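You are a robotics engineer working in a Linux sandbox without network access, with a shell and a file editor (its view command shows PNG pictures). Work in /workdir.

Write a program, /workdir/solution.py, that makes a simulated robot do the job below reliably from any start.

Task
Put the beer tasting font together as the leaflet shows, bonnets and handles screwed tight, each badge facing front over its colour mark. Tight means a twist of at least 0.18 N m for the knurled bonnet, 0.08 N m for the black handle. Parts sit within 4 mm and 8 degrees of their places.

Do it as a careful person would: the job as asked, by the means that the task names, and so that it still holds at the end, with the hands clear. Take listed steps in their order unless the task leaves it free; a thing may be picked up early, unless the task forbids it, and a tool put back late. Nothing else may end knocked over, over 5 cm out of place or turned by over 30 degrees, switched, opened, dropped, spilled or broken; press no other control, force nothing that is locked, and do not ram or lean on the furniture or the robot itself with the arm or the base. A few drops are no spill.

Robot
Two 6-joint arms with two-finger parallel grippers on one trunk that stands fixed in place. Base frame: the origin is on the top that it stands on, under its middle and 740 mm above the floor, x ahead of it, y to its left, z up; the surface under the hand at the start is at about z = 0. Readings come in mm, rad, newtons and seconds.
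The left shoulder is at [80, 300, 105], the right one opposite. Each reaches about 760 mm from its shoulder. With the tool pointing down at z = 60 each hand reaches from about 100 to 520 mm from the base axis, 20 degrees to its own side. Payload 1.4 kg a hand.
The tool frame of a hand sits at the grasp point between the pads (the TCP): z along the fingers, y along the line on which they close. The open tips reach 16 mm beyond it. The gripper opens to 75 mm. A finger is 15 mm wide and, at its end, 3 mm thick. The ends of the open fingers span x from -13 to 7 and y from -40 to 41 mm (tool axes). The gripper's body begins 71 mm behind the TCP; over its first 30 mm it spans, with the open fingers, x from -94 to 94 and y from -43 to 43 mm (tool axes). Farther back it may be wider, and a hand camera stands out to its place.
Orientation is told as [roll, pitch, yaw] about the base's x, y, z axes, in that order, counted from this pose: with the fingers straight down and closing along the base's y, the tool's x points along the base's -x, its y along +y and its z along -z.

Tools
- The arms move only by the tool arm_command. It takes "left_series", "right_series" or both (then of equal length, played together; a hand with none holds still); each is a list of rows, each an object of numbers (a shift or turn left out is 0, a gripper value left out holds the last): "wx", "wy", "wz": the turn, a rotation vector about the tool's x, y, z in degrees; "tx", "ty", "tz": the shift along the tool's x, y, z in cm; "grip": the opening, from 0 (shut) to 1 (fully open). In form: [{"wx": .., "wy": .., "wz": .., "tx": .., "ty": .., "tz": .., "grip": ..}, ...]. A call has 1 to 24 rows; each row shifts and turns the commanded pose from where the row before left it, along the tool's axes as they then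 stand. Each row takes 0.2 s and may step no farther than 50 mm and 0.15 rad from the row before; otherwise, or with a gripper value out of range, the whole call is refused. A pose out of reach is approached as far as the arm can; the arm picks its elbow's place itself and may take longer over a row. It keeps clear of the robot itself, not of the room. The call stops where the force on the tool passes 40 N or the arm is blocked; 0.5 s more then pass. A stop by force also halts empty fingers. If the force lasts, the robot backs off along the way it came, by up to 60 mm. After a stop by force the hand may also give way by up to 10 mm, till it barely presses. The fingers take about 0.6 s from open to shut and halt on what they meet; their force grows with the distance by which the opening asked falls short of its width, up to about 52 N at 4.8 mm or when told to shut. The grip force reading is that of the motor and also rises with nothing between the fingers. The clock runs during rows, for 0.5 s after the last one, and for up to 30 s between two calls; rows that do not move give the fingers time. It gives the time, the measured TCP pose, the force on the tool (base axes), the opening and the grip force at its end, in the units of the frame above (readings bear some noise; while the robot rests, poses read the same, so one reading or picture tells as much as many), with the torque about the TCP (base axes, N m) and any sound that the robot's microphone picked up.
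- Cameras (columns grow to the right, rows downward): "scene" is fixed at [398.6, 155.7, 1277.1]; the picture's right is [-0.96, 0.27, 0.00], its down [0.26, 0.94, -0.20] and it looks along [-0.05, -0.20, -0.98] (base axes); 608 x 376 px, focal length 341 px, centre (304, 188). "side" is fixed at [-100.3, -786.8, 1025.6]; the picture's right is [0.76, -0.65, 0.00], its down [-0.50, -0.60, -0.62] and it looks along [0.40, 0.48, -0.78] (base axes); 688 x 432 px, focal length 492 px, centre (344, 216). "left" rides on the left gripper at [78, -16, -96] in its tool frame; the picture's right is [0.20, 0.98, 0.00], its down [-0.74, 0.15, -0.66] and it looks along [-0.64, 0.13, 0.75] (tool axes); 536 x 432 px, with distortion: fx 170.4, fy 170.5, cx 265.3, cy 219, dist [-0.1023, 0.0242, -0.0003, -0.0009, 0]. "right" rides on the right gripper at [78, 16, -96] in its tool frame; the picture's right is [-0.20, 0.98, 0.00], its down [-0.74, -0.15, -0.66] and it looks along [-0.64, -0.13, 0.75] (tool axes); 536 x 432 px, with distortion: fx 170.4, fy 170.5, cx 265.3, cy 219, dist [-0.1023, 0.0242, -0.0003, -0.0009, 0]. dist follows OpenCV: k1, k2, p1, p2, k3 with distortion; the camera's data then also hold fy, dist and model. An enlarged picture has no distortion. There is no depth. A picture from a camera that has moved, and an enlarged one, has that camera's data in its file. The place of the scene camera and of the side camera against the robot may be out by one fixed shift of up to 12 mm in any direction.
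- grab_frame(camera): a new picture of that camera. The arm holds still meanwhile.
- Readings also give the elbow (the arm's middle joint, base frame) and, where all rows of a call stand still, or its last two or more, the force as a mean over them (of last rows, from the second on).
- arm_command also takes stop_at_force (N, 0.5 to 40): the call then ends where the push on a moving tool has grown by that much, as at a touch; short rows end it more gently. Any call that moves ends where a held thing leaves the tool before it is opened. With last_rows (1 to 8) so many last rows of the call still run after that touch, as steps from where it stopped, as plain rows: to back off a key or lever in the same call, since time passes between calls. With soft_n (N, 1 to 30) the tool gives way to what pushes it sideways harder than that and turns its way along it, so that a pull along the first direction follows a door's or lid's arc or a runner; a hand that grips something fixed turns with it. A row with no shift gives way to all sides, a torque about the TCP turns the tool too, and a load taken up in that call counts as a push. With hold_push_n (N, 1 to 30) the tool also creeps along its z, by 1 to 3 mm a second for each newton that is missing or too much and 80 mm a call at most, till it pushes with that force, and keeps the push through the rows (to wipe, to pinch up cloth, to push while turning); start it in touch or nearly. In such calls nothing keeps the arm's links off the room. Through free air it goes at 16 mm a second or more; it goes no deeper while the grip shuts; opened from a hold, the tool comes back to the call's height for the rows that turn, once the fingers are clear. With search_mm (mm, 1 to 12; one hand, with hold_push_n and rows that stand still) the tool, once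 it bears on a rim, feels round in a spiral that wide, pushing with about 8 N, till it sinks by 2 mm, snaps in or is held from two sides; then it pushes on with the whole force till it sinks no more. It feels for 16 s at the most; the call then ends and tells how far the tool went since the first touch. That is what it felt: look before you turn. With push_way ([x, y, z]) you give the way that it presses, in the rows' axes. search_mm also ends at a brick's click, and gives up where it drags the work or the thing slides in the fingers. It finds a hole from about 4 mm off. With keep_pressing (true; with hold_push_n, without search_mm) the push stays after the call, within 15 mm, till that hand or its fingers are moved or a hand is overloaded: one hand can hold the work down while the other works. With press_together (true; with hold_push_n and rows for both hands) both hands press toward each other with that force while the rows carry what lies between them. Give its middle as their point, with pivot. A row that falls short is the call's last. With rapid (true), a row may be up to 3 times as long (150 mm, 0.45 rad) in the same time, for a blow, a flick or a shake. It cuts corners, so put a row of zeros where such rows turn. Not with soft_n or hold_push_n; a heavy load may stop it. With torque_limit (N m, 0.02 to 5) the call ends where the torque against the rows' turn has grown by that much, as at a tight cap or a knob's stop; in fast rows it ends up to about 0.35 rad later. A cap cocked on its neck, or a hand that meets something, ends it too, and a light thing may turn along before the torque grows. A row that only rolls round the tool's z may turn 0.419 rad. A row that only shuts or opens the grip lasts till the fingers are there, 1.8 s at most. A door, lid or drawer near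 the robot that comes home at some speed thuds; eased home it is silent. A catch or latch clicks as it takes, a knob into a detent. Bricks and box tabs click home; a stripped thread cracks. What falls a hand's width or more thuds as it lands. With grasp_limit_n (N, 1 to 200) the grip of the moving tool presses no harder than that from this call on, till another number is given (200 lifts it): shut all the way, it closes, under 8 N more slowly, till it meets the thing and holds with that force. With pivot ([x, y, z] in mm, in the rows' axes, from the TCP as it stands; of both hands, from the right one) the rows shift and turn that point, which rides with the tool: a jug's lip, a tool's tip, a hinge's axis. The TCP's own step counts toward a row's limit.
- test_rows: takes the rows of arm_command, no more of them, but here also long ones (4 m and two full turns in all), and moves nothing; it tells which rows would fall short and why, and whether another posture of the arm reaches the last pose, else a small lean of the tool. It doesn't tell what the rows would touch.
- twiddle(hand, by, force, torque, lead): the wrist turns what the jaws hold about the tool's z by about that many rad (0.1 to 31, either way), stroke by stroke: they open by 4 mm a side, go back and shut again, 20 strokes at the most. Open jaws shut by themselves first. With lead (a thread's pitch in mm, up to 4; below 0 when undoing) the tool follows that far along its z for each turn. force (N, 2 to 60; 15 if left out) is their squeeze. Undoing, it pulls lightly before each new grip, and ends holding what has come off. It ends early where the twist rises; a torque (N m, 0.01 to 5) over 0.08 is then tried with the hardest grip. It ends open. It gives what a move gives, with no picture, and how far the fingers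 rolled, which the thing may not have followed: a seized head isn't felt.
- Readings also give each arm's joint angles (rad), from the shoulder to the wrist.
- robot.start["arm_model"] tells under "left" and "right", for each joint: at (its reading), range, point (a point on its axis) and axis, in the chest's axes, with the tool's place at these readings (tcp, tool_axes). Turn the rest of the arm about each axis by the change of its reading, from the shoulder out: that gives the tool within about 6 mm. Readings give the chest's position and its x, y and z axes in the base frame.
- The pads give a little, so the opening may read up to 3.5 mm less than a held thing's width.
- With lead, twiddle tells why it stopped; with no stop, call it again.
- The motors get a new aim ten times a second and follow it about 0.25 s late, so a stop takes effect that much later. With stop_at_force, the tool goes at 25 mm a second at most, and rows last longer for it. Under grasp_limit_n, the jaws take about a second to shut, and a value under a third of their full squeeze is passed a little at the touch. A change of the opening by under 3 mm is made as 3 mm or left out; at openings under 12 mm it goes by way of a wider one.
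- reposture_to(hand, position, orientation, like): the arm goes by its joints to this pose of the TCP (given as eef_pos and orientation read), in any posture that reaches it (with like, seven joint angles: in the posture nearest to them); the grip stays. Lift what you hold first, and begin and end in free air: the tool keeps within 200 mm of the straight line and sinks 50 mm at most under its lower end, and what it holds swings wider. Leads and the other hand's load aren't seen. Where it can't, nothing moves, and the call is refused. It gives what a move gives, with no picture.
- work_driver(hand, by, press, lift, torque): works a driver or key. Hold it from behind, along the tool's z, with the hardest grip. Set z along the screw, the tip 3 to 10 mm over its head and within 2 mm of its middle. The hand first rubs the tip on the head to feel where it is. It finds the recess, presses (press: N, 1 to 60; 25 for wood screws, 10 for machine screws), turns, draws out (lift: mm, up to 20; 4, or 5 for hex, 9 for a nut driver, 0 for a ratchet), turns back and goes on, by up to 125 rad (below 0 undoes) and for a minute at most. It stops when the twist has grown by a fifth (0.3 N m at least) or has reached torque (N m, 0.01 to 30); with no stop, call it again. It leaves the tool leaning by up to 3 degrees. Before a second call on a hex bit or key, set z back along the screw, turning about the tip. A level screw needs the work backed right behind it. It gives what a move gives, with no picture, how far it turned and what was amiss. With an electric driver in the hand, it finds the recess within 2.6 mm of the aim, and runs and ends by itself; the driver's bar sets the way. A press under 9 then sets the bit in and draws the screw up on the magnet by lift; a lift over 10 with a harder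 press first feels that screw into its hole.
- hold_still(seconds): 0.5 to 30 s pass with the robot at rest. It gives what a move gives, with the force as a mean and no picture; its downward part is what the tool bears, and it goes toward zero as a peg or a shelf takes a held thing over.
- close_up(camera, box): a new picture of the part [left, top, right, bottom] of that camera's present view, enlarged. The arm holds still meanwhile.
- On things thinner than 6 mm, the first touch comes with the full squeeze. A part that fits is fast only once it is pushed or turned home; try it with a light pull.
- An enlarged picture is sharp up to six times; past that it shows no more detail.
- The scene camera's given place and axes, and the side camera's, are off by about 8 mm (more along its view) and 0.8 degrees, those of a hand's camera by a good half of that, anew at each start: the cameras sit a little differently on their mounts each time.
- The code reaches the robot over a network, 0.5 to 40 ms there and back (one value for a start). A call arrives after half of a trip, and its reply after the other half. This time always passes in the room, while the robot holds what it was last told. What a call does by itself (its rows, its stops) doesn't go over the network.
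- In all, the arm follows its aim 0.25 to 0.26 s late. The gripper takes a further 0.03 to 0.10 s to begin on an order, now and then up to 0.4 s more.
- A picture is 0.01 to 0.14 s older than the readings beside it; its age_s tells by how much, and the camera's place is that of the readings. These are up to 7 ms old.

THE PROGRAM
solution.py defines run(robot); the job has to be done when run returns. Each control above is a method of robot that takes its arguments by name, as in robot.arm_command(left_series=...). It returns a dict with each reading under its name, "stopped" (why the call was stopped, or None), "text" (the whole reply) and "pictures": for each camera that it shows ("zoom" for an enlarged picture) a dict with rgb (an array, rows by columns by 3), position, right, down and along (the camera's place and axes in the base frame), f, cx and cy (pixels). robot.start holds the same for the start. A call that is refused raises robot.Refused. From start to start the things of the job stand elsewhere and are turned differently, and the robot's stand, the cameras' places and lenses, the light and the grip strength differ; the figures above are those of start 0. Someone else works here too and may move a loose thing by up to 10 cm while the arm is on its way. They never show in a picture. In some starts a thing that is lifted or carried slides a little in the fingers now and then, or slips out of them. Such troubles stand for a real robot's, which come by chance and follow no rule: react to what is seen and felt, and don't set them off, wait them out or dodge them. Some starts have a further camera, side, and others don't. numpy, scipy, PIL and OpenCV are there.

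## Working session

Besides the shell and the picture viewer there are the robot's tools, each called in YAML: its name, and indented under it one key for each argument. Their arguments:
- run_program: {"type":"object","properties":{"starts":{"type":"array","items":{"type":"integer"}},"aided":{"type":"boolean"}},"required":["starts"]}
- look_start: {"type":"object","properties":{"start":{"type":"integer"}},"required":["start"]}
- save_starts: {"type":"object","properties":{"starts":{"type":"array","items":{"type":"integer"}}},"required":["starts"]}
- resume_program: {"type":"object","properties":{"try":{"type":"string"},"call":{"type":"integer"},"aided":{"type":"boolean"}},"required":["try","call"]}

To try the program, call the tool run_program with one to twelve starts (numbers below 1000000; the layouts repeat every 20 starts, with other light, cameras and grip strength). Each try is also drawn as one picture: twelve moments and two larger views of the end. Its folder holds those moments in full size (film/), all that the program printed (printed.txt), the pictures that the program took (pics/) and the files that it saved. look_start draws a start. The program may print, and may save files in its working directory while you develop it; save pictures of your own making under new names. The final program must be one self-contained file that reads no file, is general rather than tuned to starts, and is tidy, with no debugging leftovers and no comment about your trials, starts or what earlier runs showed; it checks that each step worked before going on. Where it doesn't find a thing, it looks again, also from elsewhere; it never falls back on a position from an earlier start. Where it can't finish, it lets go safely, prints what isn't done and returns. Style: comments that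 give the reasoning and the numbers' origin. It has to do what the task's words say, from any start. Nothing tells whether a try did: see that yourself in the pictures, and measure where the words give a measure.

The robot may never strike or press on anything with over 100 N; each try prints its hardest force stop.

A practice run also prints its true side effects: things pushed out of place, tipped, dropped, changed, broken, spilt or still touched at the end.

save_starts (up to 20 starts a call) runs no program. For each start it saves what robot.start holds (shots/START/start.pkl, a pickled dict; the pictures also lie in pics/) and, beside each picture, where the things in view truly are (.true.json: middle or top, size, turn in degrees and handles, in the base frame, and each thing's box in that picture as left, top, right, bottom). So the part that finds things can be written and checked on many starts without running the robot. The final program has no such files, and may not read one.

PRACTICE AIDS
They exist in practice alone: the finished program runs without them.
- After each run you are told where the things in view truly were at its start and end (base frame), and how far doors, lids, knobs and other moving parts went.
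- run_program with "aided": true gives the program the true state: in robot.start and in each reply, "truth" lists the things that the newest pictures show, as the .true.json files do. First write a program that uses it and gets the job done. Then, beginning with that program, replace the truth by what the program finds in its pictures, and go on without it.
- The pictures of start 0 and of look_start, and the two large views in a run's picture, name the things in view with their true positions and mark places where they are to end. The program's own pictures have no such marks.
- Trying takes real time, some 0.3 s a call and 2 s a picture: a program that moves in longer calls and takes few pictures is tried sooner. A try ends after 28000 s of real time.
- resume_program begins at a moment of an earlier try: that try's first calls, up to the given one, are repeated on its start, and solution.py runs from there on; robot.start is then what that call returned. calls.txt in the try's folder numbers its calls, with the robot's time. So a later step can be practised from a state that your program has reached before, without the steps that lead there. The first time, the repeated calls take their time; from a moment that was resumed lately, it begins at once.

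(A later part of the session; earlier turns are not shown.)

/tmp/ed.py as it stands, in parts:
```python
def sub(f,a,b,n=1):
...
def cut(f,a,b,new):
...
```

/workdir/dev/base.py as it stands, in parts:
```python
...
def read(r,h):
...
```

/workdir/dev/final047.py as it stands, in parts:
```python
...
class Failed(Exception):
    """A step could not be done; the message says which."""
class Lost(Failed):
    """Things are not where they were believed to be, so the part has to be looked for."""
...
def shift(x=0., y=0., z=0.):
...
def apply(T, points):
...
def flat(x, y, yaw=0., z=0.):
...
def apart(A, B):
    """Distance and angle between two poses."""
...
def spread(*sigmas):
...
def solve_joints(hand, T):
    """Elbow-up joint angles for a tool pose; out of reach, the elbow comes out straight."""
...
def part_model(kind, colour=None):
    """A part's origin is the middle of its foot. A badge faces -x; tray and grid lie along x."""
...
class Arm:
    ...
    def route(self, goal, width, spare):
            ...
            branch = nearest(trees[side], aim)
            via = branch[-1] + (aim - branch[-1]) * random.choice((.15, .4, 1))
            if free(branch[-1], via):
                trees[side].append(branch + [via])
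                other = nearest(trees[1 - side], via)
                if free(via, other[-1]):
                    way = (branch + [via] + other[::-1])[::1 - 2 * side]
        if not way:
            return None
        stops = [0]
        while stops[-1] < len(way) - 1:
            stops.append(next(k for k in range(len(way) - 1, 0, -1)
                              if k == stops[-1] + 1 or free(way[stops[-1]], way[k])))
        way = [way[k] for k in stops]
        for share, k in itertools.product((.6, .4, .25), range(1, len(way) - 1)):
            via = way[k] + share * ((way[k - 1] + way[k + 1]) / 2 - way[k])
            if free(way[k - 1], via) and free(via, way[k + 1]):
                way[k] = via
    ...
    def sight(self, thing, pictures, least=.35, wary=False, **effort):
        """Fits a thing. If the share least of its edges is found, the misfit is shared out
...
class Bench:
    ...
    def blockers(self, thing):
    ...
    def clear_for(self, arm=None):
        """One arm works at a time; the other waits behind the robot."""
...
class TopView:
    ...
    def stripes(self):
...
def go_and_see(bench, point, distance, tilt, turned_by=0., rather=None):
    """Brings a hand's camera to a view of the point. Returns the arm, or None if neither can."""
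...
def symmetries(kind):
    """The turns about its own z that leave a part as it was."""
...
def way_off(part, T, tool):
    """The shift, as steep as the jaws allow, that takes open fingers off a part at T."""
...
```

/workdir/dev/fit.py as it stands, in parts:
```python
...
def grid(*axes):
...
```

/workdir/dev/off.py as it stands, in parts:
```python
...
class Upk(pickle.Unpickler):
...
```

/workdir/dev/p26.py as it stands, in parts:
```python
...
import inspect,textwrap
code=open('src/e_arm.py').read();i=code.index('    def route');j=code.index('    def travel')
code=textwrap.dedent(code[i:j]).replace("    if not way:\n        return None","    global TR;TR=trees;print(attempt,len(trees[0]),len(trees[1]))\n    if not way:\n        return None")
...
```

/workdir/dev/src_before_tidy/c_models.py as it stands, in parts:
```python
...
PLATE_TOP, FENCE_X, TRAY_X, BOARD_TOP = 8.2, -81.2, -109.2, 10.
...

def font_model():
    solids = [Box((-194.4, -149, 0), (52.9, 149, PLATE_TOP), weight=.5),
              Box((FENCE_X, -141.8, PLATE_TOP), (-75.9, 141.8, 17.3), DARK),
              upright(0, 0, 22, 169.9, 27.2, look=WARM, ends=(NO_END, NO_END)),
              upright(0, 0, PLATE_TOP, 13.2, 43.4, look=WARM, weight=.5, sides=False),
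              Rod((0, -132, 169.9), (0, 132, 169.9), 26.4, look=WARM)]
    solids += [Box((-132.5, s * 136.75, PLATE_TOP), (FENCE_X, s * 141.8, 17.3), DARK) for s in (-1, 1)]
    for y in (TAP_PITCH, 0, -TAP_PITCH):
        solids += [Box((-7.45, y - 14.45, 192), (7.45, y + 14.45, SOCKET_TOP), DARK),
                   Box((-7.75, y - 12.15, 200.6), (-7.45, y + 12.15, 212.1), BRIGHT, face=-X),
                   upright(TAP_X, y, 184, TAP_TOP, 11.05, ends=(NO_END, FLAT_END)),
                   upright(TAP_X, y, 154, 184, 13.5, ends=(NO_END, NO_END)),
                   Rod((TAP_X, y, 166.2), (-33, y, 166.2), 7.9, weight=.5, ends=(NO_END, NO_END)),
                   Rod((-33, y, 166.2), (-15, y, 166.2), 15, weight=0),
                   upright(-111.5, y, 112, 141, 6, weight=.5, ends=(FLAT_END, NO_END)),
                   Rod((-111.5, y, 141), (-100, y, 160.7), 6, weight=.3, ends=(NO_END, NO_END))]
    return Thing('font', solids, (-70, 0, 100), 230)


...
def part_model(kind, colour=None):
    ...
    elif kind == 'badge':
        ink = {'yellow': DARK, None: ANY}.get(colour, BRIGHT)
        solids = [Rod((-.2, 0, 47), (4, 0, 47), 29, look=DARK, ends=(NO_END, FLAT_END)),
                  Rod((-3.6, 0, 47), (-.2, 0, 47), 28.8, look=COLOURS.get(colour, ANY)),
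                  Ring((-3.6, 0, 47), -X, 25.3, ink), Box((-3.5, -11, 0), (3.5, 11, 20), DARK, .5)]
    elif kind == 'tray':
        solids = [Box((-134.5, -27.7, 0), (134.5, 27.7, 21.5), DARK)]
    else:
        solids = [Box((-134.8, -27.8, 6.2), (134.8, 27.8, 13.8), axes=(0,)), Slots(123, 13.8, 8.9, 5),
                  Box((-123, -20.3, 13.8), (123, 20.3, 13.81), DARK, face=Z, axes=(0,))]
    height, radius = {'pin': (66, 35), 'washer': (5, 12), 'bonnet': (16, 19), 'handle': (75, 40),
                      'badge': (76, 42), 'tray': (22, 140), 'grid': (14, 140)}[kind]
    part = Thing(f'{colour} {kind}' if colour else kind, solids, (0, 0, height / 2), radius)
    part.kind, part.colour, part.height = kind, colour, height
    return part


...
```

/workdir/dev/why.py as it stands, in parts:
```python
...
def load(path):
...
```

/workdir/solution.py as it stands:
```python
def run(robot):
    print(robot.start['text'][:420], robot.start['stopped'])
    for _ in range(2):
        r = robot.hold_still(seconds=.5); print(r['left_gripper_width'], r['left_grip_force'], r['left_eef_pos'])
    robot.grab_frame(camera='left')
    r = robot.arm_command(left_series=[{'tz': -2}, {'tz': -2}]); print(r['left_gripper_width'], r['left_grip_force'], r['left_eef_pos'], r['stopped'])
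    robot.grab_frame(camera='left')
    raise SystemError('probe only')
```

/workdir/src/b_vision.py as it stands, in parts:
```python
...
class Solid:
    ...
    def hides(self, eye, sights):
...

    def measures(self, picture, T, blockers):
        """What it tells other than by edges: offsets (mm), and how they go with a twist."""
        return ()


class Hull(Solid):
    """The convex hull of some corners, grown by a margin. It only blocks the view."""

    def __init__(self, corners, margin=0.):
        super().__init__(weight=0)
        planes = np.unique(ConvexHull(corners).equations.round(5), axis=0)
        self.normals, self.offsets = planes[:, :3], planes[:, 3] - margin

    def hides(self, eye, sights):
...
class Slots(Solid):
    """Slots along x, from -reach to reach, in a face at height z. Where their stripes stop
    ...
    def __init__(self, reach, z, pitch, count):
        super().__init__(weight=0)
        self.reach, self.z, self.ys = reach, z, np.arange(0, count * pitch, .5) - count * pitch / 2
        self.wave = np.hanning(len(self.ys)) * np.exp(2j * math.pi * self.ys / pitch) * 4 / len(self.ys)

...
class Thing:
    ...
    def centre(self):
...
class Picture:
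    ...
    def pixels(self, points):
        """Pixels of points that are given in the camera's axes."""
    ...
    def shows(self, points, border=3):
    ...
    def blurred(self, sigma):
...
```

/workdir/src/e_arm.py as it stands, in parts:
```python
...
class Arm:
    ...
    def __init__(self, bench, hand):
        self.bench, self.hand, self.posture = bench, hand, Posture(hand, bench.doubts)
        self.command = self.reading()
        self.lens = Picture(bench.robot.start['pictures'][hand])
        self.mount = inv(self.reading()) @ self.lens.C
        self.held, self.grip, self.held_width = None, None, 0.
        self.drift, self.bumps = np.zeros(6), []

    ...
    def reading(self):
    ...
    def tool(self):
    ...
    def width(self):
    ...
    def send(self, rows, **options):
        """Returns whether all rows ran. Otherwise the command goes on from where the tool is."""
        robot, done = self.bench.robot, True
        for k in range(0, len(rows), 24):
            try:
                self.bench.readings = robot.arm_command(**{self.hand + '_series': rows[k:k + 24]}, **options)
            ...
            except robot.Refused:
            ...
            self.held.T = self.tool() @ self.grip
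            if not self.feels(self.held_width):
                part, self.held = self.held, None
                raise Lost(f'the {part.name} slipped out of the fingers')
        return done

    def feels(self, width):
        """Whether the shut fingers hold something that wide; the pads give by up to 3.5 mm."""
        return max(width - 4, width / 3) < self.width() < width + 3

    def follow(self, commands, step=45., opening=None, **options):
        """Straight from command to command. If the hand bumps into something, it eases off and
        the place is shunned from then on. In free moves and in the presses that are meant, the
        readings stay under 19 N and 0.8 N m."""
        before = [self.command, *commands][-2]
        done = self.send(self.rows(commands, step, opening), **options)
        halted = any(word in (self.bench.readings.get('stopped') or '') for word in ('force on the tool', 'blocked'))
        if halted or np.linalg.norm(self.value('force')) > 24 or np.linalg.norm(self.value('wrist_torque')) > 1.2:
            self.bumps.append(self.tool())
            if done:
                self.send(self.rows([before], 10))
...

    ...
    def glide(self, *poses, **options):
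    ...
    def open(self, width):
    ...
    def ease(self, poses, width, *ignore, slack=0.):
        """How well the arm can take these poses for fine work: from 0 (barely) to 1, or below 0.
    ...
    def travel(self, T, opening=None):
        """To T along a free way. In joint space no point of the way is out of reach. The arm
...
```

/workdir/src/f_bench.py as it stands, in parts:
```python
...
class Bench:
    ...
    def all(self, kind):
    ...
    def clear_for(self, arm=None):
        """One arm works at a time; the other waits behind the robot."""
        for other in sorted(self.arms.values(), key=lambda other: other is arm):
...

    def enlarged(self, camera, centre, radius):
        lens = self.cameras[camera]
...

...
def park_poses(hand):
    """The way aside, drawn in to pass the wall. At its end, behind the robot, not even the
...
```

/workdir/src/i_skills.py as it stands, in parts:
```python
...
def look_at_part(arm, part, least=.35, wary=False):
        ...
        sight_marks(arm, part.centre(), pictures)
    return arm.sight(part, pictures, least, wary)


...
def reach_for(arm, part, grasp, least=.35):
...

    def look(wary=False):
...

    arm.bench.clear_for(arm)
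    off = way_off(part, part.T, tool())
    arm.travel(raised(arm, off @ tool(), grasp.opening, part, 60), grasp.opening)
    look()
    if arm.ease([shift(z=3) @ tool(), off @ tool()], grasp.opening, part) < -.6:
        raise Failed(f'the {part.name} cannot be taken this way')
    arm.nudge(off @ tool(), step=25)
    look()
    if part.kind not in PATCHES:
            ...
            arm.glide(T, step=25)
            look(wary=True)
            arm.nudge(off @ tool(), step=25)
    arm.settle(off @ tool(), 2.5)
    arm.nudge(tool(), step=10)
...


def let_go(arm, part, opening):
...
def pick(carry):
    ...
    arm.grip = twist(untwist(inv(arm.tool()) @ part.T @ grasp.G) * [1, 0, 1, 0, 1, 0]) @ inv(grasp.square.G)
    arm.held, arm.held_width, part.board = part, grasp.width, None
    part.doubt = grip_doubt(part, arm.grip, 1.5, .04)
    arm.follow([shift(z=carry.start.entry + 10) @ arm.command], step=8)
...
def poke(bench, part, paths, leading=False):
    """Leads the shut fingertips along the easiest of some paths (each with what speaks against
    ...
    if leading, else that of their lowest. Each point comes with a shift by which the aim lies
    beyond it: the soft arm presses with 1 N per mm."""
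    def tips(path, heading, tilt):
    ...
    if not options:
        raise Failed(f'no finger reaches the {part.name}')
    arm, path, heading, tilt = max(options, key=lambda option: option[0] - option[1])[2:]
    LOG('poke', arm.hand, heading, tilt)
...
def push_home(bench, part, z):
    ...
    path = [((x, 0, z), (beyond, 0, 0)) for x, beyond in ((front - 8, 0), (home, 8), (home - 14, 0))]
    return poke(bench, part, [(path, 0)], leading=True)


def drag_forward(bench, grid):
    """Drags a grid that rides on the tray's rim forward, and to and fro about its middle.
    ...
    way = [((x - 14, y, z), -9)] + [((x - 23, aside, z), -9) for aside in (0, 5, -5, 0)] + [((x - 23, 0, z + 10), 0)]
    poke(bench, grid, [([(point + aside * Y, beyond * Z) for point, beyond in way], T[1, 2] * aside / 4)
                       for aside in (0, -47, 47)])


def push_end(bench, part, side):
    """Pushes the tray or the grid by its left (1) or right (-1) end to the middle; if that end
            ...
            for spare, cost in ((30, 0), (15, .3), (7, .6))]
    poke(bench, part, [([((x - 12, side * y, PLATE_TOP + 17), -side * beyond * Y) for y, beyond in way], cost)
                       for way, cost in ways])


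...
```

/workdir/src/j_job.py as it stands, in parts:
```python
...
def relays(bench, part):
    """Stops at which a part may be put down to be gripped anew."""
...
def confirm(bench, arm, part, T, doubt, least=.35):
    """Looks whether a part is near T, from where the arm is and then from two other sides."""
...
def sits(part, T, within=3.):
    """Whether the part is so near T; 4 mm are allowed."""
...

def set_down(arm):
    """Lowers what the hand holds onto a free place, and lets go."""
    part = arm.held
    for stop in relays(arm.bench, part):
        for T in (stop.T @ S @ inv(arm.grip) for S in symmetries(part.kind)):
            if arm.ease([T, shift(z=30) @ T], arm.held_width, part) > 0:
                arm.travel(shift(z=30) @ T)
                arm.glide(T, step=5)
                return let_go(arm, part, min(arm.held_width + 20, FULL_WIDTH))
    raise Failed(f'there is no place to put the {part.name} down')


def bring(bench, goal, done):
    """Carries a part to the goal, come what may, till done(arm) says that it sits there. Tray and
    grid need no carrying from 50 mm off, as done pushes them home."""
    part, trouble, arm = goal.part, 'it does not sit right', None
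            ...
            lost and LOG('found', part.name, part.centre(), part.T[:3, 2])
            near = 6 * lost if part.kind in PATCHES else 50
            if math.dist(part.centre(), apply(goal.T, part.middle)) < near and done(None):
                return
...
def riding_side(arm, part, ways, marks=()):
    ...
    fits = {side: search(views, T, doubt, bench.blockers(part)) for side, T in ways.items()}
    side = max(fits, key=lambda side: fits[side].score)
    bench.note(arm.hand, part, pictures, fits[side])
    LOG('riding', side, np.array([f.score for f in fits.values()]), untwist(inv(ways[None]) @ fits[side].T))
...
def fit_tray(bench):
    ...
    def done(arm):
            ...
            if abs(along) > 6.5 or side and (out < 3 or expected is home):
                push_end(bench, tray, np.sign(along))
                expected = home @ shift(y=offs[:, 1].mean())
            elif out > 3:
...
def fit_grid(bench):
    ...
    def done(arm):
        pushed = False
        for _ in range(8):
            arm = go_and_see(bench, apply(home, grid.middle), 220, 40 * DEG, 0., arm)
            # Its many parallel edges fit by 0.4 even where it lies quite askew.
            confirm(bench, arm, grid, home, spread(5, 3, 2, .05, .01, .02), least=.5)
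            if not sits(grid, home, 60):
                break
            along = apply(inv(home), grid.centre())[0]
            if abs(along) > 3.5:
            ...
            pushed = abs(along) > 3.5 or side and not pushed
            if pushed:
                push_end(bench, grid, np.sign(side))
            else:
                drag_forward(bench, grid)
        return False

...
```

View /tmp/a.png

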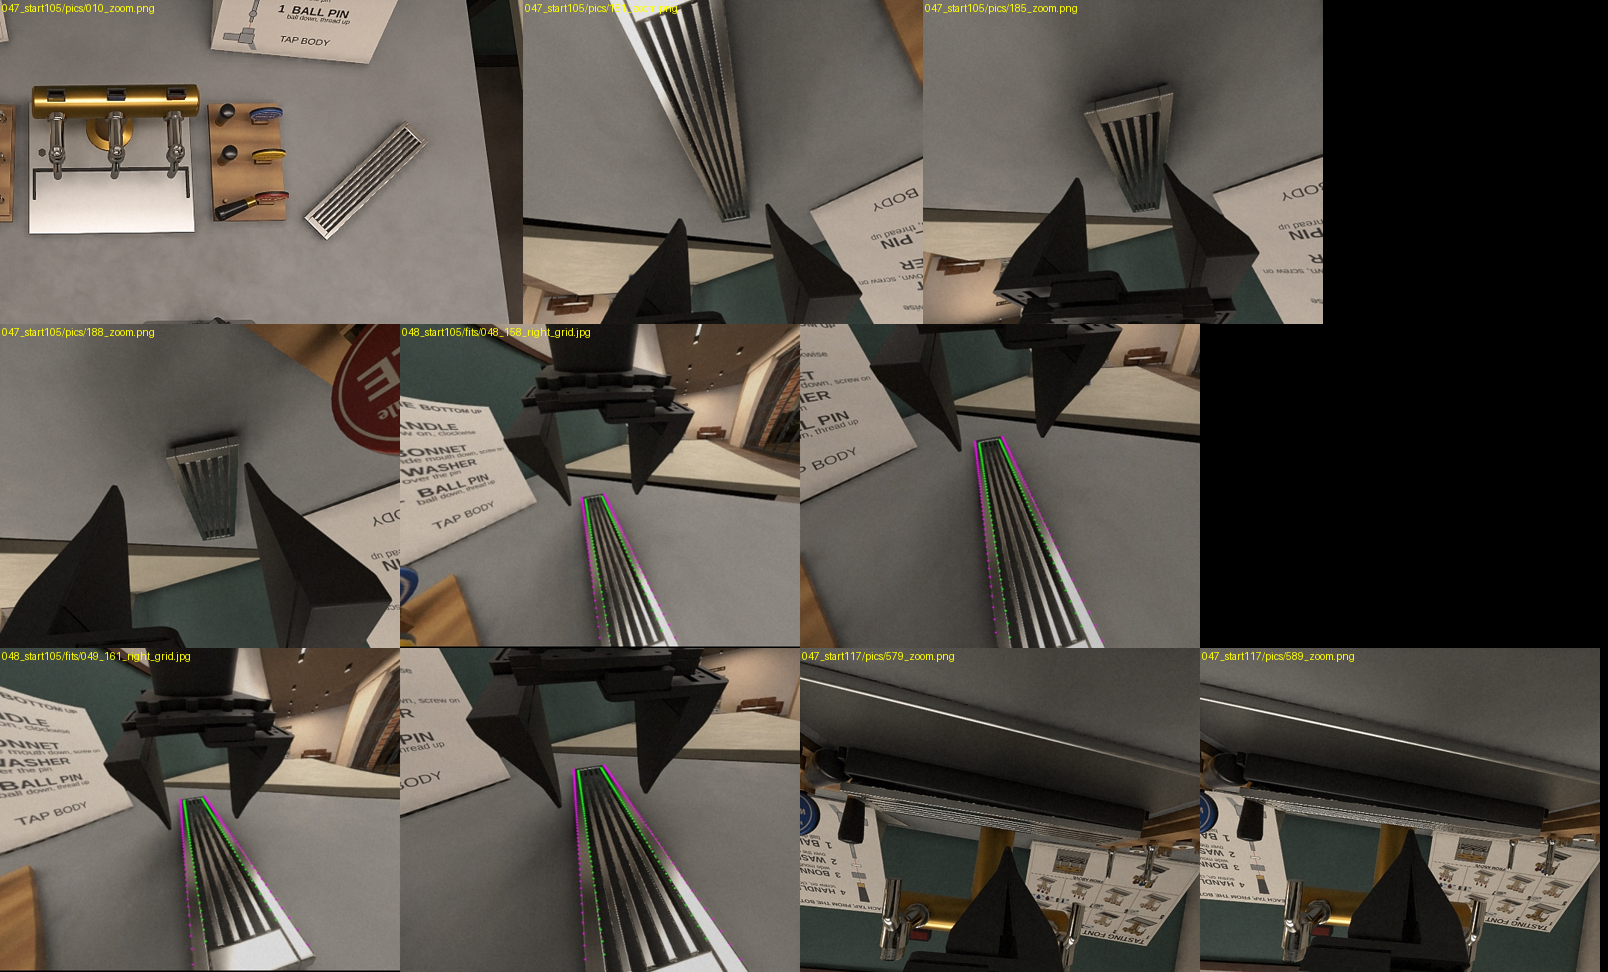

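```bash
cd /workdir; cat > /tmp/t3.py <<'EOF'
exec(open('/workdir/dev/ed.py').read())
# 1 readings that disagree are taken again
cut('e_arm.py', "            if not self.feels(self.held_width):\n", "    def follow(", '''            if not self.feels(self.held_width):
                part, self.held_width = self.held, self.width()
                if self.width() > 1.5:
                    raise Lost(f'the {part.name} has shifted in the fingers')
                self.held = None
                raise Lost(f'the {part.name} slipped out of the fingers')
        return done

    def feels(self, width):
        """Whether the shut fingers hold something that wide; the pads give by up to 3.5 mm.
        A single reading can catch the fingers on the move, so it takes three to say no."""
        for again in (False, True, True):
            if again:
                self.bench.readings = self.bench.robot.hold_still(seconds=.5)
            if max(width - 4, width / 3) < self.width() < width + 3:
                return True
        return False

''')
sub('e_arm.py', "self.held, self.grip, self.held_width = None, None, 0.", "self.held, self.grip, self.held_width, self.taken_from = None, None, 0., None")
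# 2 parking by the readings
cut('f_bench.py', '''        """One arm works at a time''', "    def enlarged(", '''        """One arm works at a time; the other waits behind the robot. The way there runs near the
        wrist's end stop, so it goes by the readings and not by true poses."""
        for other in sorted(self.arms.values(), key=lambda other: other is arm):
            *_, beside, behind, parked = park_poses(other.hand)
            away = apart(other.reading(), parked)[0] < 60
            if other is arm and away:
                other.follow([behind, beside])
            elif other is not arm and not away:
                other.travel(other.posture.tool(solve_joints(other.hand, beside)))
                if not (other.follow([behind, parked]) or other.follow([parked])):
                    raise Failed(f'the {other.hand} arm does not get out of the way')

''')
# 3 a part can always go back to where it was taken from
sub('i_skills.py', "    arm.held, arm.held_width, part.board = part, grasp.width, None\n",
    "    arm.held, arm.held_width, arm.taken_from, part.board = part, grasp.width, part.T, None\n")
cut('j_job.py', "def set_down(arm):", "def bring(", '''def set_down(arm):
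    """Lowers what the hand holds onto a free place, or else where it came from, and lets go."""
    part = arm.held
    tools = (stop.T @ S @ inv(arm.grip) for stop in relays(arm.bench, part) for S in symmetries(part.kind))
    T = next((T for T in tools if arm.ease([T, shift(z=30) @ T], arm.held_width, part) > 0),
             arm.taken_from @ inv(arm.grip))
    arm.travel(shift(z=30) @ T)
    arm.glide(T, step=5)
    let_go(arm, part, min(arm.held_width + 20, FULL_WIDTH))


''')
# 4 the stripes tell a big lengthwise shift
sub('b_vision.py', '''    def measures(self, picture, T, blockers):
        xs, eye = self.reach + np.arange(-32, 32, .5), picture.C[:3, 3]
        for end in (-1, 1):
            points = apply(T, np.stack(np.broadcast_arrays(end * xs, self.ys[:, None], self.z), -1))
            local, sights = apply(inv(picture.C), points), (points[::22, 22:-22:6] - eye).reshape(-1, 3)
            if not picture.shows(local).all() or np.any([t.hides(eye, sights) for t in blockers], 0).mean() > .15:
                continue
            rgb = cv2.remap(picture.blurred(.7), picture.pixels(local).astype(np.float32), None, cv2.INTER_LINEAR)
            grey = np.log(rgb.mean(2) + 30)
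            # Stripes over 10 mm, against none over the next 10. A true end gives 0.15 to 0.7.
            steps = np.convolve(np.abs(self.wave @ (grey - grey.mean(0))), np.repeat((-1.5, 1), 20) / 20, 'valid')
''', '''    def stripes(self, picture, T, xs, blockers):
        """At each of the xs: the stripes' strength, whether the picture reaches there, and the
        share of the width that is hidden."""
        points, eye = apply(T, np.stack(np.broadcast_arrays(xs, self.ys[:, None], self.z), -1)), picture.C[:3, 3]
        local, sights = apply(inv(picture.C), points), (points[::22] - eye).reshape(-1, 3)
        rgb = cv2.remap(picture.blurred(.7), picture.pixels(local).astype(np.float32), None, cv2.INTER_LINEAR)
        grey = np.log(rgb.mean(2) + 30)
        hidden = np.any([t.hides(eye, sights) for t in blockers], 0).reshape(-1, len(xs)).mean(0)
        return np.abs(self.wave @ (grey - grey.mean(0))), picture.shows(local).all(0), hidden

    def far_off(self, pictures, T, blockers):
        """A shift along x of 15 mm or more at which the stripes are clearly found better, or 0.
        Only places count at which a picture has three pixels to a stripe."""
        xs, shifts = np.arange(-240., 241, 2), np.arange(-110., 111, 2)
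        line, votes = apply(T, np.outer(xs, X) + self.z * Z), np.zeros(len(xs))
        for picture in sorted(pictures, key=lambda picture: picture.f):
            strength, shown, hidden = self.stripes(picture, T, xs, blockers)
            local = apply(inv(picture.C), line)
            pitch = np.linalg.norm(picture.pixels(local + 8.9 * T[:3, 1] @ picture.C[:3, :3]) - picture.pixels(local), axis=1)
            votes = np.where(shown & (hidden == 0) & (pitch > 3), np.clip(strength / STRIPED - 1, -1, 1), votes)
        scores = (np.abs(xs - shifts[:, None]) < self.reach) @ votes * 2 - .1 * np.abs(shifts)
        clear = scores.max() > scores[np.abs(shifts) < 15].max() + CLEAR
        return shifts[scores.argmax()] if clear else 0.

    def measures(self, picture, T, blockers):
        xs, eye = self.reach + np.arange(-32, 32, .5), picture.C[:3, 3]
        for end in (-1, 1):
            strength, shown, hidden = self.stripes(picture, T, end * xs, blockers)
            if not shown.all() or hidden[22:-22].mean() > .15:
                continue
            # Stripes over 10 mm, against none over the next 10. A true end gives 0.15 to 0.7.
            steps = np.convolve(strength, np.repeat((-1.5, 1), 20) / 20, 'valid')
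''')
EOF
python /tmp/t3.py; ./mk; cat dev/rep.py | head -30
cat > dev/p32.py <<'EOF'
import glob,sys,pickle,collections
exec(open('/workdir/solution.py').read())
SPY=None
fs=[f for d in sorted(glob.glob('/workdir/runs/04[0158]_*')) for f in sorted(glob.glob(d+'/fits/*_grid.jpg')) if 'scene' not in f]
D=[]
for f in fs:
    try: d=Upk(open(os.path.join(os.path.dirname(f),os.path.basename(f)[:3]+'.pkl'),'rb')).load()
    except Exception as e: continue
    D.append((f,d))
print(len(D))
S=part_model('grid').solids[1]
xs=np.arange(-240.,241,2);P=[]
for f,d in D:
    T=d['T'];st=np.full(len(xs),np.nan);line=apply(T,np.outer(xs,X)+S.z*Z)
    for p in sorted(d['pictures'],key=lambda p:p.f):
        s,sh,h=S.stripes(p,T,xs,d['blockers']);local=apply(inv(p.C),line)
        pitch=np.linalg.norm(p.pixels(local+8.9*T[:3,1]@p.C[:3,:3])-p.pixels(local),axis=1)
        st=np.where(sh&(h==0)&(pitch>3),s,st)
    P.append((f[14:],T[:3,3],T[2,2],st))
pickle.dump(P,open('/tmp/stripes.pkl','wb'))
EOF
time python dev/p32.py
cat > /tmp/an.py <<'EOF'
import pickle,numpy as np
P=pickle.load(open('/tmp/stripes.pkl','rb'));xs=np.arange(-240.,241,2);sh=np.arange(-110.,111,2)
def kind(p): return 'table' if p[1][2]<8 else 'tray' if p[1][2]<35 and p[2]>.95 else 'hand'
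for k in('table','hand','tray'):
    Q=[p for p in P if kind(p)==k];A=np.array([p[3] for p in Q])
    print(k,len(Q),'in',np.nanpercentile(A[:,abs(xs)<115],[2,10,50]).round(3),'out',np.nanpercentile(A[:,abs(xs)>140],[50,90,98]).round(3))
    for thr in(.05,.08,.12):
        for clear in(8,15):
            r={}
            for off in(0,-60,60,-30,30):
                ok=bad=0;names=[]
                for p in Q:
                    v=np.nan_to_num(np.clip(p[3]/thr-1,-1,1));sc=(abs(xs-(sh+off)[:,None])<123)@v*2-.1*abs(sh)
                    if sc.max()>sc[abs(sh)<15].max()+clear:
                        e=sh[sc.argmax()]+off
                        if abs(e)<15: ok+=1
                        else: bad+=1;names.append((p[0][:28],int(e)))
                r[off]=(ok,bad)
                if off==0 and thr==.08 and clear==15: print(names[:12])
            print('  ',thr,clear,r)
EOF
python /tmp/an.py; grep -hE '^\[[0-9]+\] riding.*\[([^] ]+ +){5}[^] ]+ *\] \[' runs/04[0158]*/log.txt | awk '{print $3,$4,$5,$6,$7,$8,$9}' | tr -d '[]' | tr '\n' ';' | cut -c1-3000
```

```text
# offline replay of a run's replies, whatever the calls ask
exec(open('/workdir/dev/off.py').read())
import json,traceback
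from PIL import Image
def pic(f):
    d=json.load(open(f[:-4]+'.json'));d['rgb']=np.array(Image.open(f).convert('RGB'));return d
class End(BaseException): pass
class Replay:
    class Refused(Exception): pass
    def __init__(s,run):
        s.d=glob.glob(f'/workdir/runs/{run}*')[0];k=int(s.d.split('start')[-1]);s.n=0
        s.start=dict(pickle.load(open(f'/workdir/shots/{k if os.path.exists(f"/workdir/shots/{k}") else k%20}/start.pkl','rb')))
        s.start['pictures']={f.split('_')[-1][:-4]:pic(f) for f in sorted(glob.glob(s.d+'/pics/000_*.png'),key=lambda f:'side' in f)}
        s.calls=pickle.load(open(s.d+'/calls.pkl','rb')) if os.path.exists(s.d+'/calls.pkl') else None
        s.pics=sorted([f for f in glob.glob(s.d+'/pics/*.png') if '/000_' not in f],key=lambda f:int(f.split('/')[-1].split('_')[0]))
    def __getattr__(s,k):
        def call(**kw):
            if s.calls is None:
                if k=='arm_command':
                    r=dict(s.b.readings);s.b.readings=r
                    for h in SIDE: setp(s.b,h,s.b.arms[h].command)
                    r['stopped']=None;return r
                r={}
            else:
                if s.n>=len(s.calls): raise End
                _,kk,_,r=s.calls[s.n];s.n+=1
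                if kk!=k: raise End(f'call {s.n}: {k} asked, {kk} recorded')
            if k in('grab_frame','close_up'):
                if not s.pics: raise End
                r=dict(r,pictures={'zoom' if k=='close_up' else kw['camera']:pic(s.pics.pop(0))})
382
table 148 in [0.026 0.088 0.335] out [0.003 0.009 0.034]
   0.05 8 {0: (0, 2), -60: (143, 2), 60: (145, 1), -30: (144, 2), 30: (134, 2)}
   0.05 15 {0: (0, 2), -60: (142, 2), 60: (145, 1), -30: (110, 2), 30: (68, 2)}
   0.08 8 {0: (0, 2), -60: (136, 3), 60: (145, 1), -30: (137, 4), 30: (136, 3)}
[('041_start71/fits/053_188_rig', 60), ('041_start71/fits/054_191_rig', 60)]
   0.08 15 {0: (0, 2), -60: (133, 3), 60: (145, 1), -30: (83, 2), 30: (75, 3)}
   0.12 8 {0: (0, 15), -60: (121, 9), 60: (139, 7), -30: (121, 17), 30: (128, 12)}
   0.12 15 {0: (0, 10), -60: (121, 7), 60: (139, 7), -30: (55, 13), 30: (69, 12)}
hand 122 in [0.022 0.048 0.177] out [0.006 0.04  0.091]
   0.05 8 {0: (0, 2), -60: (109, 6), 60: (107, 10), -30: (106, 6), 30: (93, 2)}
   0.05 15 {0: (0, 0), -60: (103, 6), 60: (95, 5), -30: (65, 5), 30: (43, 0)}
   0.08 8 {0: (0, 4), -60: (93, 5), 60: (116, 6), -30: (98, 4), 30: (102, 4)}
[]
   0.08 15 {0: (0, 0), -60: (85, 5), 60: (112, 3), -30: (48, 1), 30: (39, 4)}
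   0.12 8 {0: (0, 10), -60: (75, 20), 60: (103, 18), -30: (73, 20), 30: (91, 21)}
   0.12 15 {0: (0, 7), -60: (65, 10), 60: (100, 17), -30: (45, 12), 30: (22, 12)}
tray 112 in [0.005 0.014 0.217] out [0.023 0.081 0.123]
   0.05 8 {0: (0, 43), -60: (64, 39), 60: (66, 29), -30: (63, 41), 30: (64, 43)}
   0.05 15 {0: (0, 38), -60: (63, 26), 60: (66, 24), -30: (57, 33), 30: (62, 40)}
   0.08 8 {0: (0, 42), -60: (64, 38), 60: (67, 26), -30: (58, 40), 30: (65, 41)}
[('040_start46/fits/061_226_rig', 86), ('040_start55/fits/065_226_lef', -94), ('040_start55/fits/071_265_lef', -100), ('041_start63/fits/114_580_lef', -96), ('041_start63/fits/120_619_lef', -98), ('041_start65/fits/062_219_lef', -94), ('041_start68/fits/065_228_lef', -92), ('041_start69/fits/065_224_lef', -98), ('041_start70/fits/065_220_rig', -98), ('041_start70/fits/071_247_rig', -86), ('041_start75/fits/063_226_lef', -96), ('041_start79/fits/068_258_lef', -90)]
   0.08 15 {0: (0, 32), -60: (60, 23), 60: (65, 15), -30: (52, 29), 30: (60, 32)}
   0.12 8 {0: (0, 39), -60: (60, 38), 60: (64, 24), -30: (54, 39), 30: (61, 35)}
   0.12 15 {0: (0, 29), -60: (57, 20), 60: (63, 16), -30: (47, 29), 30: (57, 26)}
None 0.67 0.57 0.35 0.39 0.3 0.33;-1 0.6 0.31 0.76 0.76 0.36 0.37;None 0.69 0.58 0.4 0.35 0.39 0.37;None 0.63 0.52 0.29 0.33 0.32 0.32;None 0.78 0.63 0.38 0.42 0.43 0.46;None 0.58 0.48 0.35 0.34 0.32 0.35;None 0.7 0.62 0.32 0.36 0.39 0.39;-1 0.5 0.3 0.69 0.65 0.29 0.31;None 0.64 0.58 0.31 0.34 0.38 0.33;None 0.7 0.6 0.34 0.36 0.38 0.4;None 0.69 0.58 0.32 0.35 0.36 0.37;None 0.77 0.63 0.34 0.38 0.37 0.41;None 0.74 0.63 0.38 0.4 0.44 0.41;None 0.67 0.56 0.33 0.32 0.35 0.34;None 0.67 0.63 0.33 0.39 0.33 0.37;None 0.69 0.57 0.31 0.36 0.42 0.38;2 0.65 0.59 0.32 0.35 0.73 0.77;None 0.69 0.62 0.33 0.37 0.41 0.37;None 0.67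 0.54 0.34 0.37 0.31 0.31;None 0.61 0.5 0.3 0.36 0.31 0.34;-1 0.54 0.27 0.78 0.77 0.33 0.33;None 0.71 0.58 0.34 0.36 0.33 0.31;None 0.66 0.49 0.34 0.35 0.34 0.29;2 0.6 0.28 0.27 0.27 0.72 0.76;None 0.69 0.63 0.32 0.36 0.35 0.4;None 0.66 0.52 0.36 0.39 0.35 0.33;1 0.63 0.31 0.37 0.36 0.75 0.75;1 0.58 0.29 0.34 0.35 0.73 0.7;None 0.72 0.6 0.39 0.41 0.41 0.39;None 0.75 0.66 0.37 0.41 0.43 0.41;2 0.66 0.61 0.38 0.37 0.74 0.75;2 0.67 0.61 0.42 0.36 0.76 0.76;None 0.72 0.59 0.42 0.4 0.42 0.41;None 0.67 0.6 0.34 0.36 0.36 0.35;0 0.63 0.65 0.38 0.41 0.32 0.33;0 0.63 0.65 0.36 0.42 0.31 0.32;0 0.64 0.64 0.34 0.41 0.3 0.32;0 0.64 0.64 0.37 0.41 0.32 0.32;0 0.63 0.65 0.34 0.4 0.32 0.32;None 0.65 0.64 0.35 0.39 0.31 0.33;None 0.73 0.61 0.38 0.39 0.42 0.37;None 0.73 0.61 0.37 0.37 0.44 0.35;
real	0m10.849s
user	0m18.263s
sys	0m0.703s
```

```bash
cd /workdir; grep -hE '^\[[0-9]+\] riding -?1 \[([^] ]+ +){2}[^] ]+ *\] \[' runs/04[0158]*/log.txt | awk '{print $3,$4,$5,$6}' | tr -d '[]' | tr '\n' ';'; cat > /tmp/t4.py <<'EOF'
exec(open('/workdir/dev/ed.py').read())
cut('b_vision.py', "    def far_off(", "    def measures(self, picture, T, blockers):\n        xs", '''    def far_off(self, pictures, T, blockers):
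        """A shift along x of over 15 mm that covers clearly more stripes, or 0. Only places count
        where a picture has three pixels to a stripe. The bare table gives up to 0.03, slots 0.09
        or more."""
        xs, shifts = np.arange(-240., 241, 2), np.arange(-110., 111, 2)
        line, votes = np.outer(xs, X) + self.z * Z, np.zeros(len(xs))
        for picture in sorted(pictures, key=lambda picture: picture.f):
            strength, shown, hidden = self.stripes(picture, T, xs, blockers)
            one, next_one = (picture.pixels(apply(inv(picture.C) @ T, line + y * Y)) for y in (0, self.pitch))
            sharp = np.linalg.norm(next_one - one, axis=1) > 3
            votes = np.where(shown & sharp & (hidden == 0), np.clip(strength / .06 - 1, -1, 1), votes)
        scores = 2 * (np.abs(xs - shifts[:, None]) < self.reach) @ votes - .1 * np.abs(shifts)
        return shifts[scores.argmax()] if scores.max() > scores[np.abs(shifts) < 15].max() + 10 else 0.

''')
sub('b_vision.py', "        self.reach, self.z, self.ys = reach, z, np.arange(0, count * pitch, .5) - count * pitch / 2\n",
    "        self.reach, self.z, self.pitch = reach, z, pitch\n        self.ys = np.arange(0, count * pitch, .5) - count * pitch / 2\n")
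sub('c_models.py', "Slots(123, 13.8, 8.9, 5),", "GRID_SLOTS,")
sub('c_models.py', "\n\n\ndef font_model():", "\nGRID_SLOTS = Slots(123, 13.8, 8.9, 5)\n\n\ndef font_model():")
sub('i_skills.py', '''    return arm.sight(part, pictures, least, wary)
''', '''    seen = arm.sight(part, pictures, least, wary)
    if seen and part.kind == 'grid' and part.centre()[2] < 12:
        # Its long edges still fit after someone has moved it along its length.
        by = GRID_SLOTS.far_off(pictures, part.T, arm.bench.blockers(part))
        if by:
            LOG('far off', by)
            arm.bench.put(part, part.T @ shift(by), part.doubt + spread(5, 2, .3, .002, .002, .02))
            return arm.sight(part, pictures, least)
    return seen
''')
sub('i_skills.py', '''    arm.bench.clear_for(arm)
    off = way_off(part, part.T, tool())
''', '''    def check_room():
        if arm.ease([shift(z=3) @ tool(), off @ tool()], grasp.opening, part) < -.6:
            raise Failed(f'the {part.name} cannot be taken this way')

    arm.bench.clear_for(arm)
    off = way_off(part, part.T, tool())
''')
sub('i_skills.py', '''    look()
    if arm.ease([shift(z=3) @ tool(), off @ tool()], grasp.opening, part) < -.6:
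        raise Failed(f'the {part.name} cannot be taken this way')
''', '''    look()
    check_room()
''')
sub('i_skills.py', '''            look(wary=True)
''', '''            look(wary=True)
            check_room()
''')
# pokes that no finger can do
sub('i_skills.py', '''    beyond it: the soft arm presses with 1 N per mm."""''', '''    beyond it: the soft arm presses with 1 N per mm. Returns the arm, or None if there is no room."""''')
sub('i_skills.py', '''        raise Failed(f'no finger reaches the {part.name}')
    arm, path''', '''        return None
    arm, path''')
sub('i_skills.py', '''    return poke(bench, part, [(path, 0)], leading=True)
''', '''    arm = poke(bench, part, [(path, 0)], leading=True)
    if arm is None:
        raise Failed(f'no finger reaches the {part.name}')
    return arm
''')
sub('i_skills.py', '''    poke(bench, grid, [([(point + aside * Y, beyond * Z) for point, beyond in way], T[1, 2] * aside / 4)
                       for aside in (0, -47, 47)])
''', '''    return poke(bench, grid, [([(point + aside * Y, beyond * Z) for point, beyond in way], T[1, 2] * aside / 4)
                              for aside in (0, -47, 47)])
''')
sub('i_skills.py', '''    poke(bench, part, [([((x - 12, side * y, PLATE_TOP + 17), -side * beyond * Y) for y, beyond in way], cost)
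                       for way, cost in ways])
''', '''    return poke(bench, part, [([((x - 12, side * y, PLATE_TOP + 17), -side * beyond * Y) for y, beyond in way], cost)
                              for way, cost in ways])
''')
sub('j_job.py', '''                push_end(bench, tray, np.sign(along))
''', '''                if not push_end(bench, tray, np.sign(along)):
                    break
''')
sub('j_job.py', '''            if pushed:
                push_end(bench, grid, np.sign(side))
            else:
                drag_forward(bench, grid)
''', '''            # A part that lies beside the font can leave no room at the grid's end.
            if not (pushed and push_end(bench, grid, np.sign(side)) or drag_forward(bench, grid)):
                break
''')
sub('j_job.py', '''        pushed = False
        for _ in range(8):
            arm = go_and_see(bench, apply(home, grid.middle), 220, 40 * DEG, 0., arm)
            # Its many parallel edges fit by 0.4 even where it lies quite askew.
            confirm(bench, arm, grid, home, spread(5, 3, 2, .05, .01, .02), least=.5)
            if not sits(grid, home, 60):
                break
''', '''        # It is where it was just put, or else where it has been found.
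        found = inv(home) @ grid.T
        expected, pushed = home if arm else home @ flat(*found[:2, 3], math.atan(found[1, 0] / found[0, 0])), False
        for _ in range(8):
            arm = go_and_see(bench, apply(home, grid.middle), 220, 40 * DEG, 0., arm)
            # Its many parallel edges fit by 0.4 even where it lies quite askew.
            confirm(bench, arm, grid, expected, spread(5, 3, 2, .05, .01, .02), least=.5)
            expected = home
            if not sits(grid, home, 80):
                break
''')
sub('j_job.py', "grid need no carrying from 50 mm off", "grid need no carrying from 70 mm off")
sub('j_job.py', "if part.kind in PATCHES else 50\n", "if part.kind in PATCHES else 70\n")
sub('j_job.py', '''    side = max(fits, key=lambda side: fits[side].score)
''', '''    # One that truly rides fits better by 0.08 or more; the fits' scatter is about 0.02.
    side = max(fits, key=lambda side: fits[side].score + .035 * (side is None))
''')
EOF
python /tmp/t4.py; ./mk final; python - <<'EOF'
import glob,json,os,numpy as np
from PIL import Image,ImageDraw
d='/workdir/runs/047_start108/pics/';S=[]
for f in sorted(glob.glob(d+'*.json'),key=lambda f:int(os.path.basename(f).split('_')[0])):
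    j=json.load(open(f));n=int(os.path.basename(f).split('_')[0])
    if n>950 and 'zoom' in f and j['position'][2]<200 and j['position'][1]<-120: S.append((n,np.round(j['position']).astype(int).tolist()))
print(S)
EOF
```

```text
-1 0.47 0.55 0.26;-1 0.47 0.52 0.36;1 0.32 0.33 0.36;1 0.35 0.23 0.41;1 0.39 0.22 0.46;1 0.34 0.22 0.41;1 0.4 0.22 0.49;1 0.34 0.21 0.39;1 0.34 0.27 0.47;1 0.32 0.2 0.41;1 0.42 0.24 0.46;1 0.38 0.22 0.47;1 0.37 0.21 0.48;1 0.4 0.22 0.45;1 0.39 0.23 0.46;1 0.38 0.19 0.39;1 0.32 0.29 0.56;-1 0.39 0.44 0.21;-1 0.27 0.46 0.28;-1 0.37 0.46 0.29;-1 0.47 0.6 0.23;-1 0.51 0.56 0.29;-1 0.4 0.52 0.24;-1 0.37 0.57 0.24;-1 0.47 0.53 0.22;1 0.3 0.33 0.46;1 0.35 0.31 0.41;1 0.35 0.28 0.56;1 0.38 0.31 0.58;-1 0.44 0.49 0.23;unused local hides {'eye'}
unused local measures {'picture', 'T', 'blockers'}
unused local edges {'eye'}
[(953, [204, -260, 174]), (956, [206, -259, 114]), (959, [206, -258, 79]), (964, [204, -258, 159]), (1062, [423, -357, 191]), (1065, [430, -356, 127]), (1070, [427, -358, 95]), (1077, [427, -356, 173]), (1167, [428, -355, 183]), (1171, [344, -307, 171]), (1178, [346, -349, 162]), (1181, [347, -350, 105]), (1185, [345, -353, 72]), (1193, [269, -260, 149]), (1196, [351, -354, 161]), (1199, [354, -357, 104]), (1204, [354, -359, 71]), (1213, [269, -260, 150]), (1216, [360, -360, 161]), (1219, [364, -361, 103]), (1223, [364, -364, 68]), (1231, [286, -313, 147]), (1235, [371, -367, 162]), (1238, [374, -367, 104]), (1241, [374, -368, 70]), (1251, [275, -261, 148]), (1254, [381, -372, 162]), (1257, [384, -371, 103]), (1261, [385, -372, 72]), (1271, [291, -314, 148]), (1275, [434, -361, 99]), (1278, [438, -360, 82]), (1283, [439, -364, 60]), (1289, [439, -364, 92]), (1293, [107, -158, 88]), (1299, [108, -156, 63]), (1307, [113, -157, 76]), (1413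, [295, -363, 162]), (1418, [295, -336, 118]), (1425, [298, -332, 198]), (1458, [378, -367, 167]), (1462, [377, -342, 126]), (1493, [225, -359, 162]), (1496, [223, -331, 120])]
```

```bash
cd /workdir; grep -n "riding_side" -n src/*.py; wc -l src/*.py solution.py
```

```text
src/j_job.py:134:def riding_side(arm, part, ways, marks=()):
src/j_job.py:171:            side, score = riding_side(arm, tray, ways)
src/j_job.py:227:                side, _ = riding_side(push_home(bench, grid, PLATE_TOP + 22), grid, ways, marks)
   196 src/a_geom.py
   481 src/b_vision.py
    89 src/c_models.py
   143 src/d_hand.py
   376 src/e_arm.py
   147 src/f_bench.py
   168 src/g_find.py
   270 src/g_hunt.py
   144 src/h_plan.py
   303 src/i_skills.py
   346 src/j_job.py
  2621 solution.py
  5284 total
```

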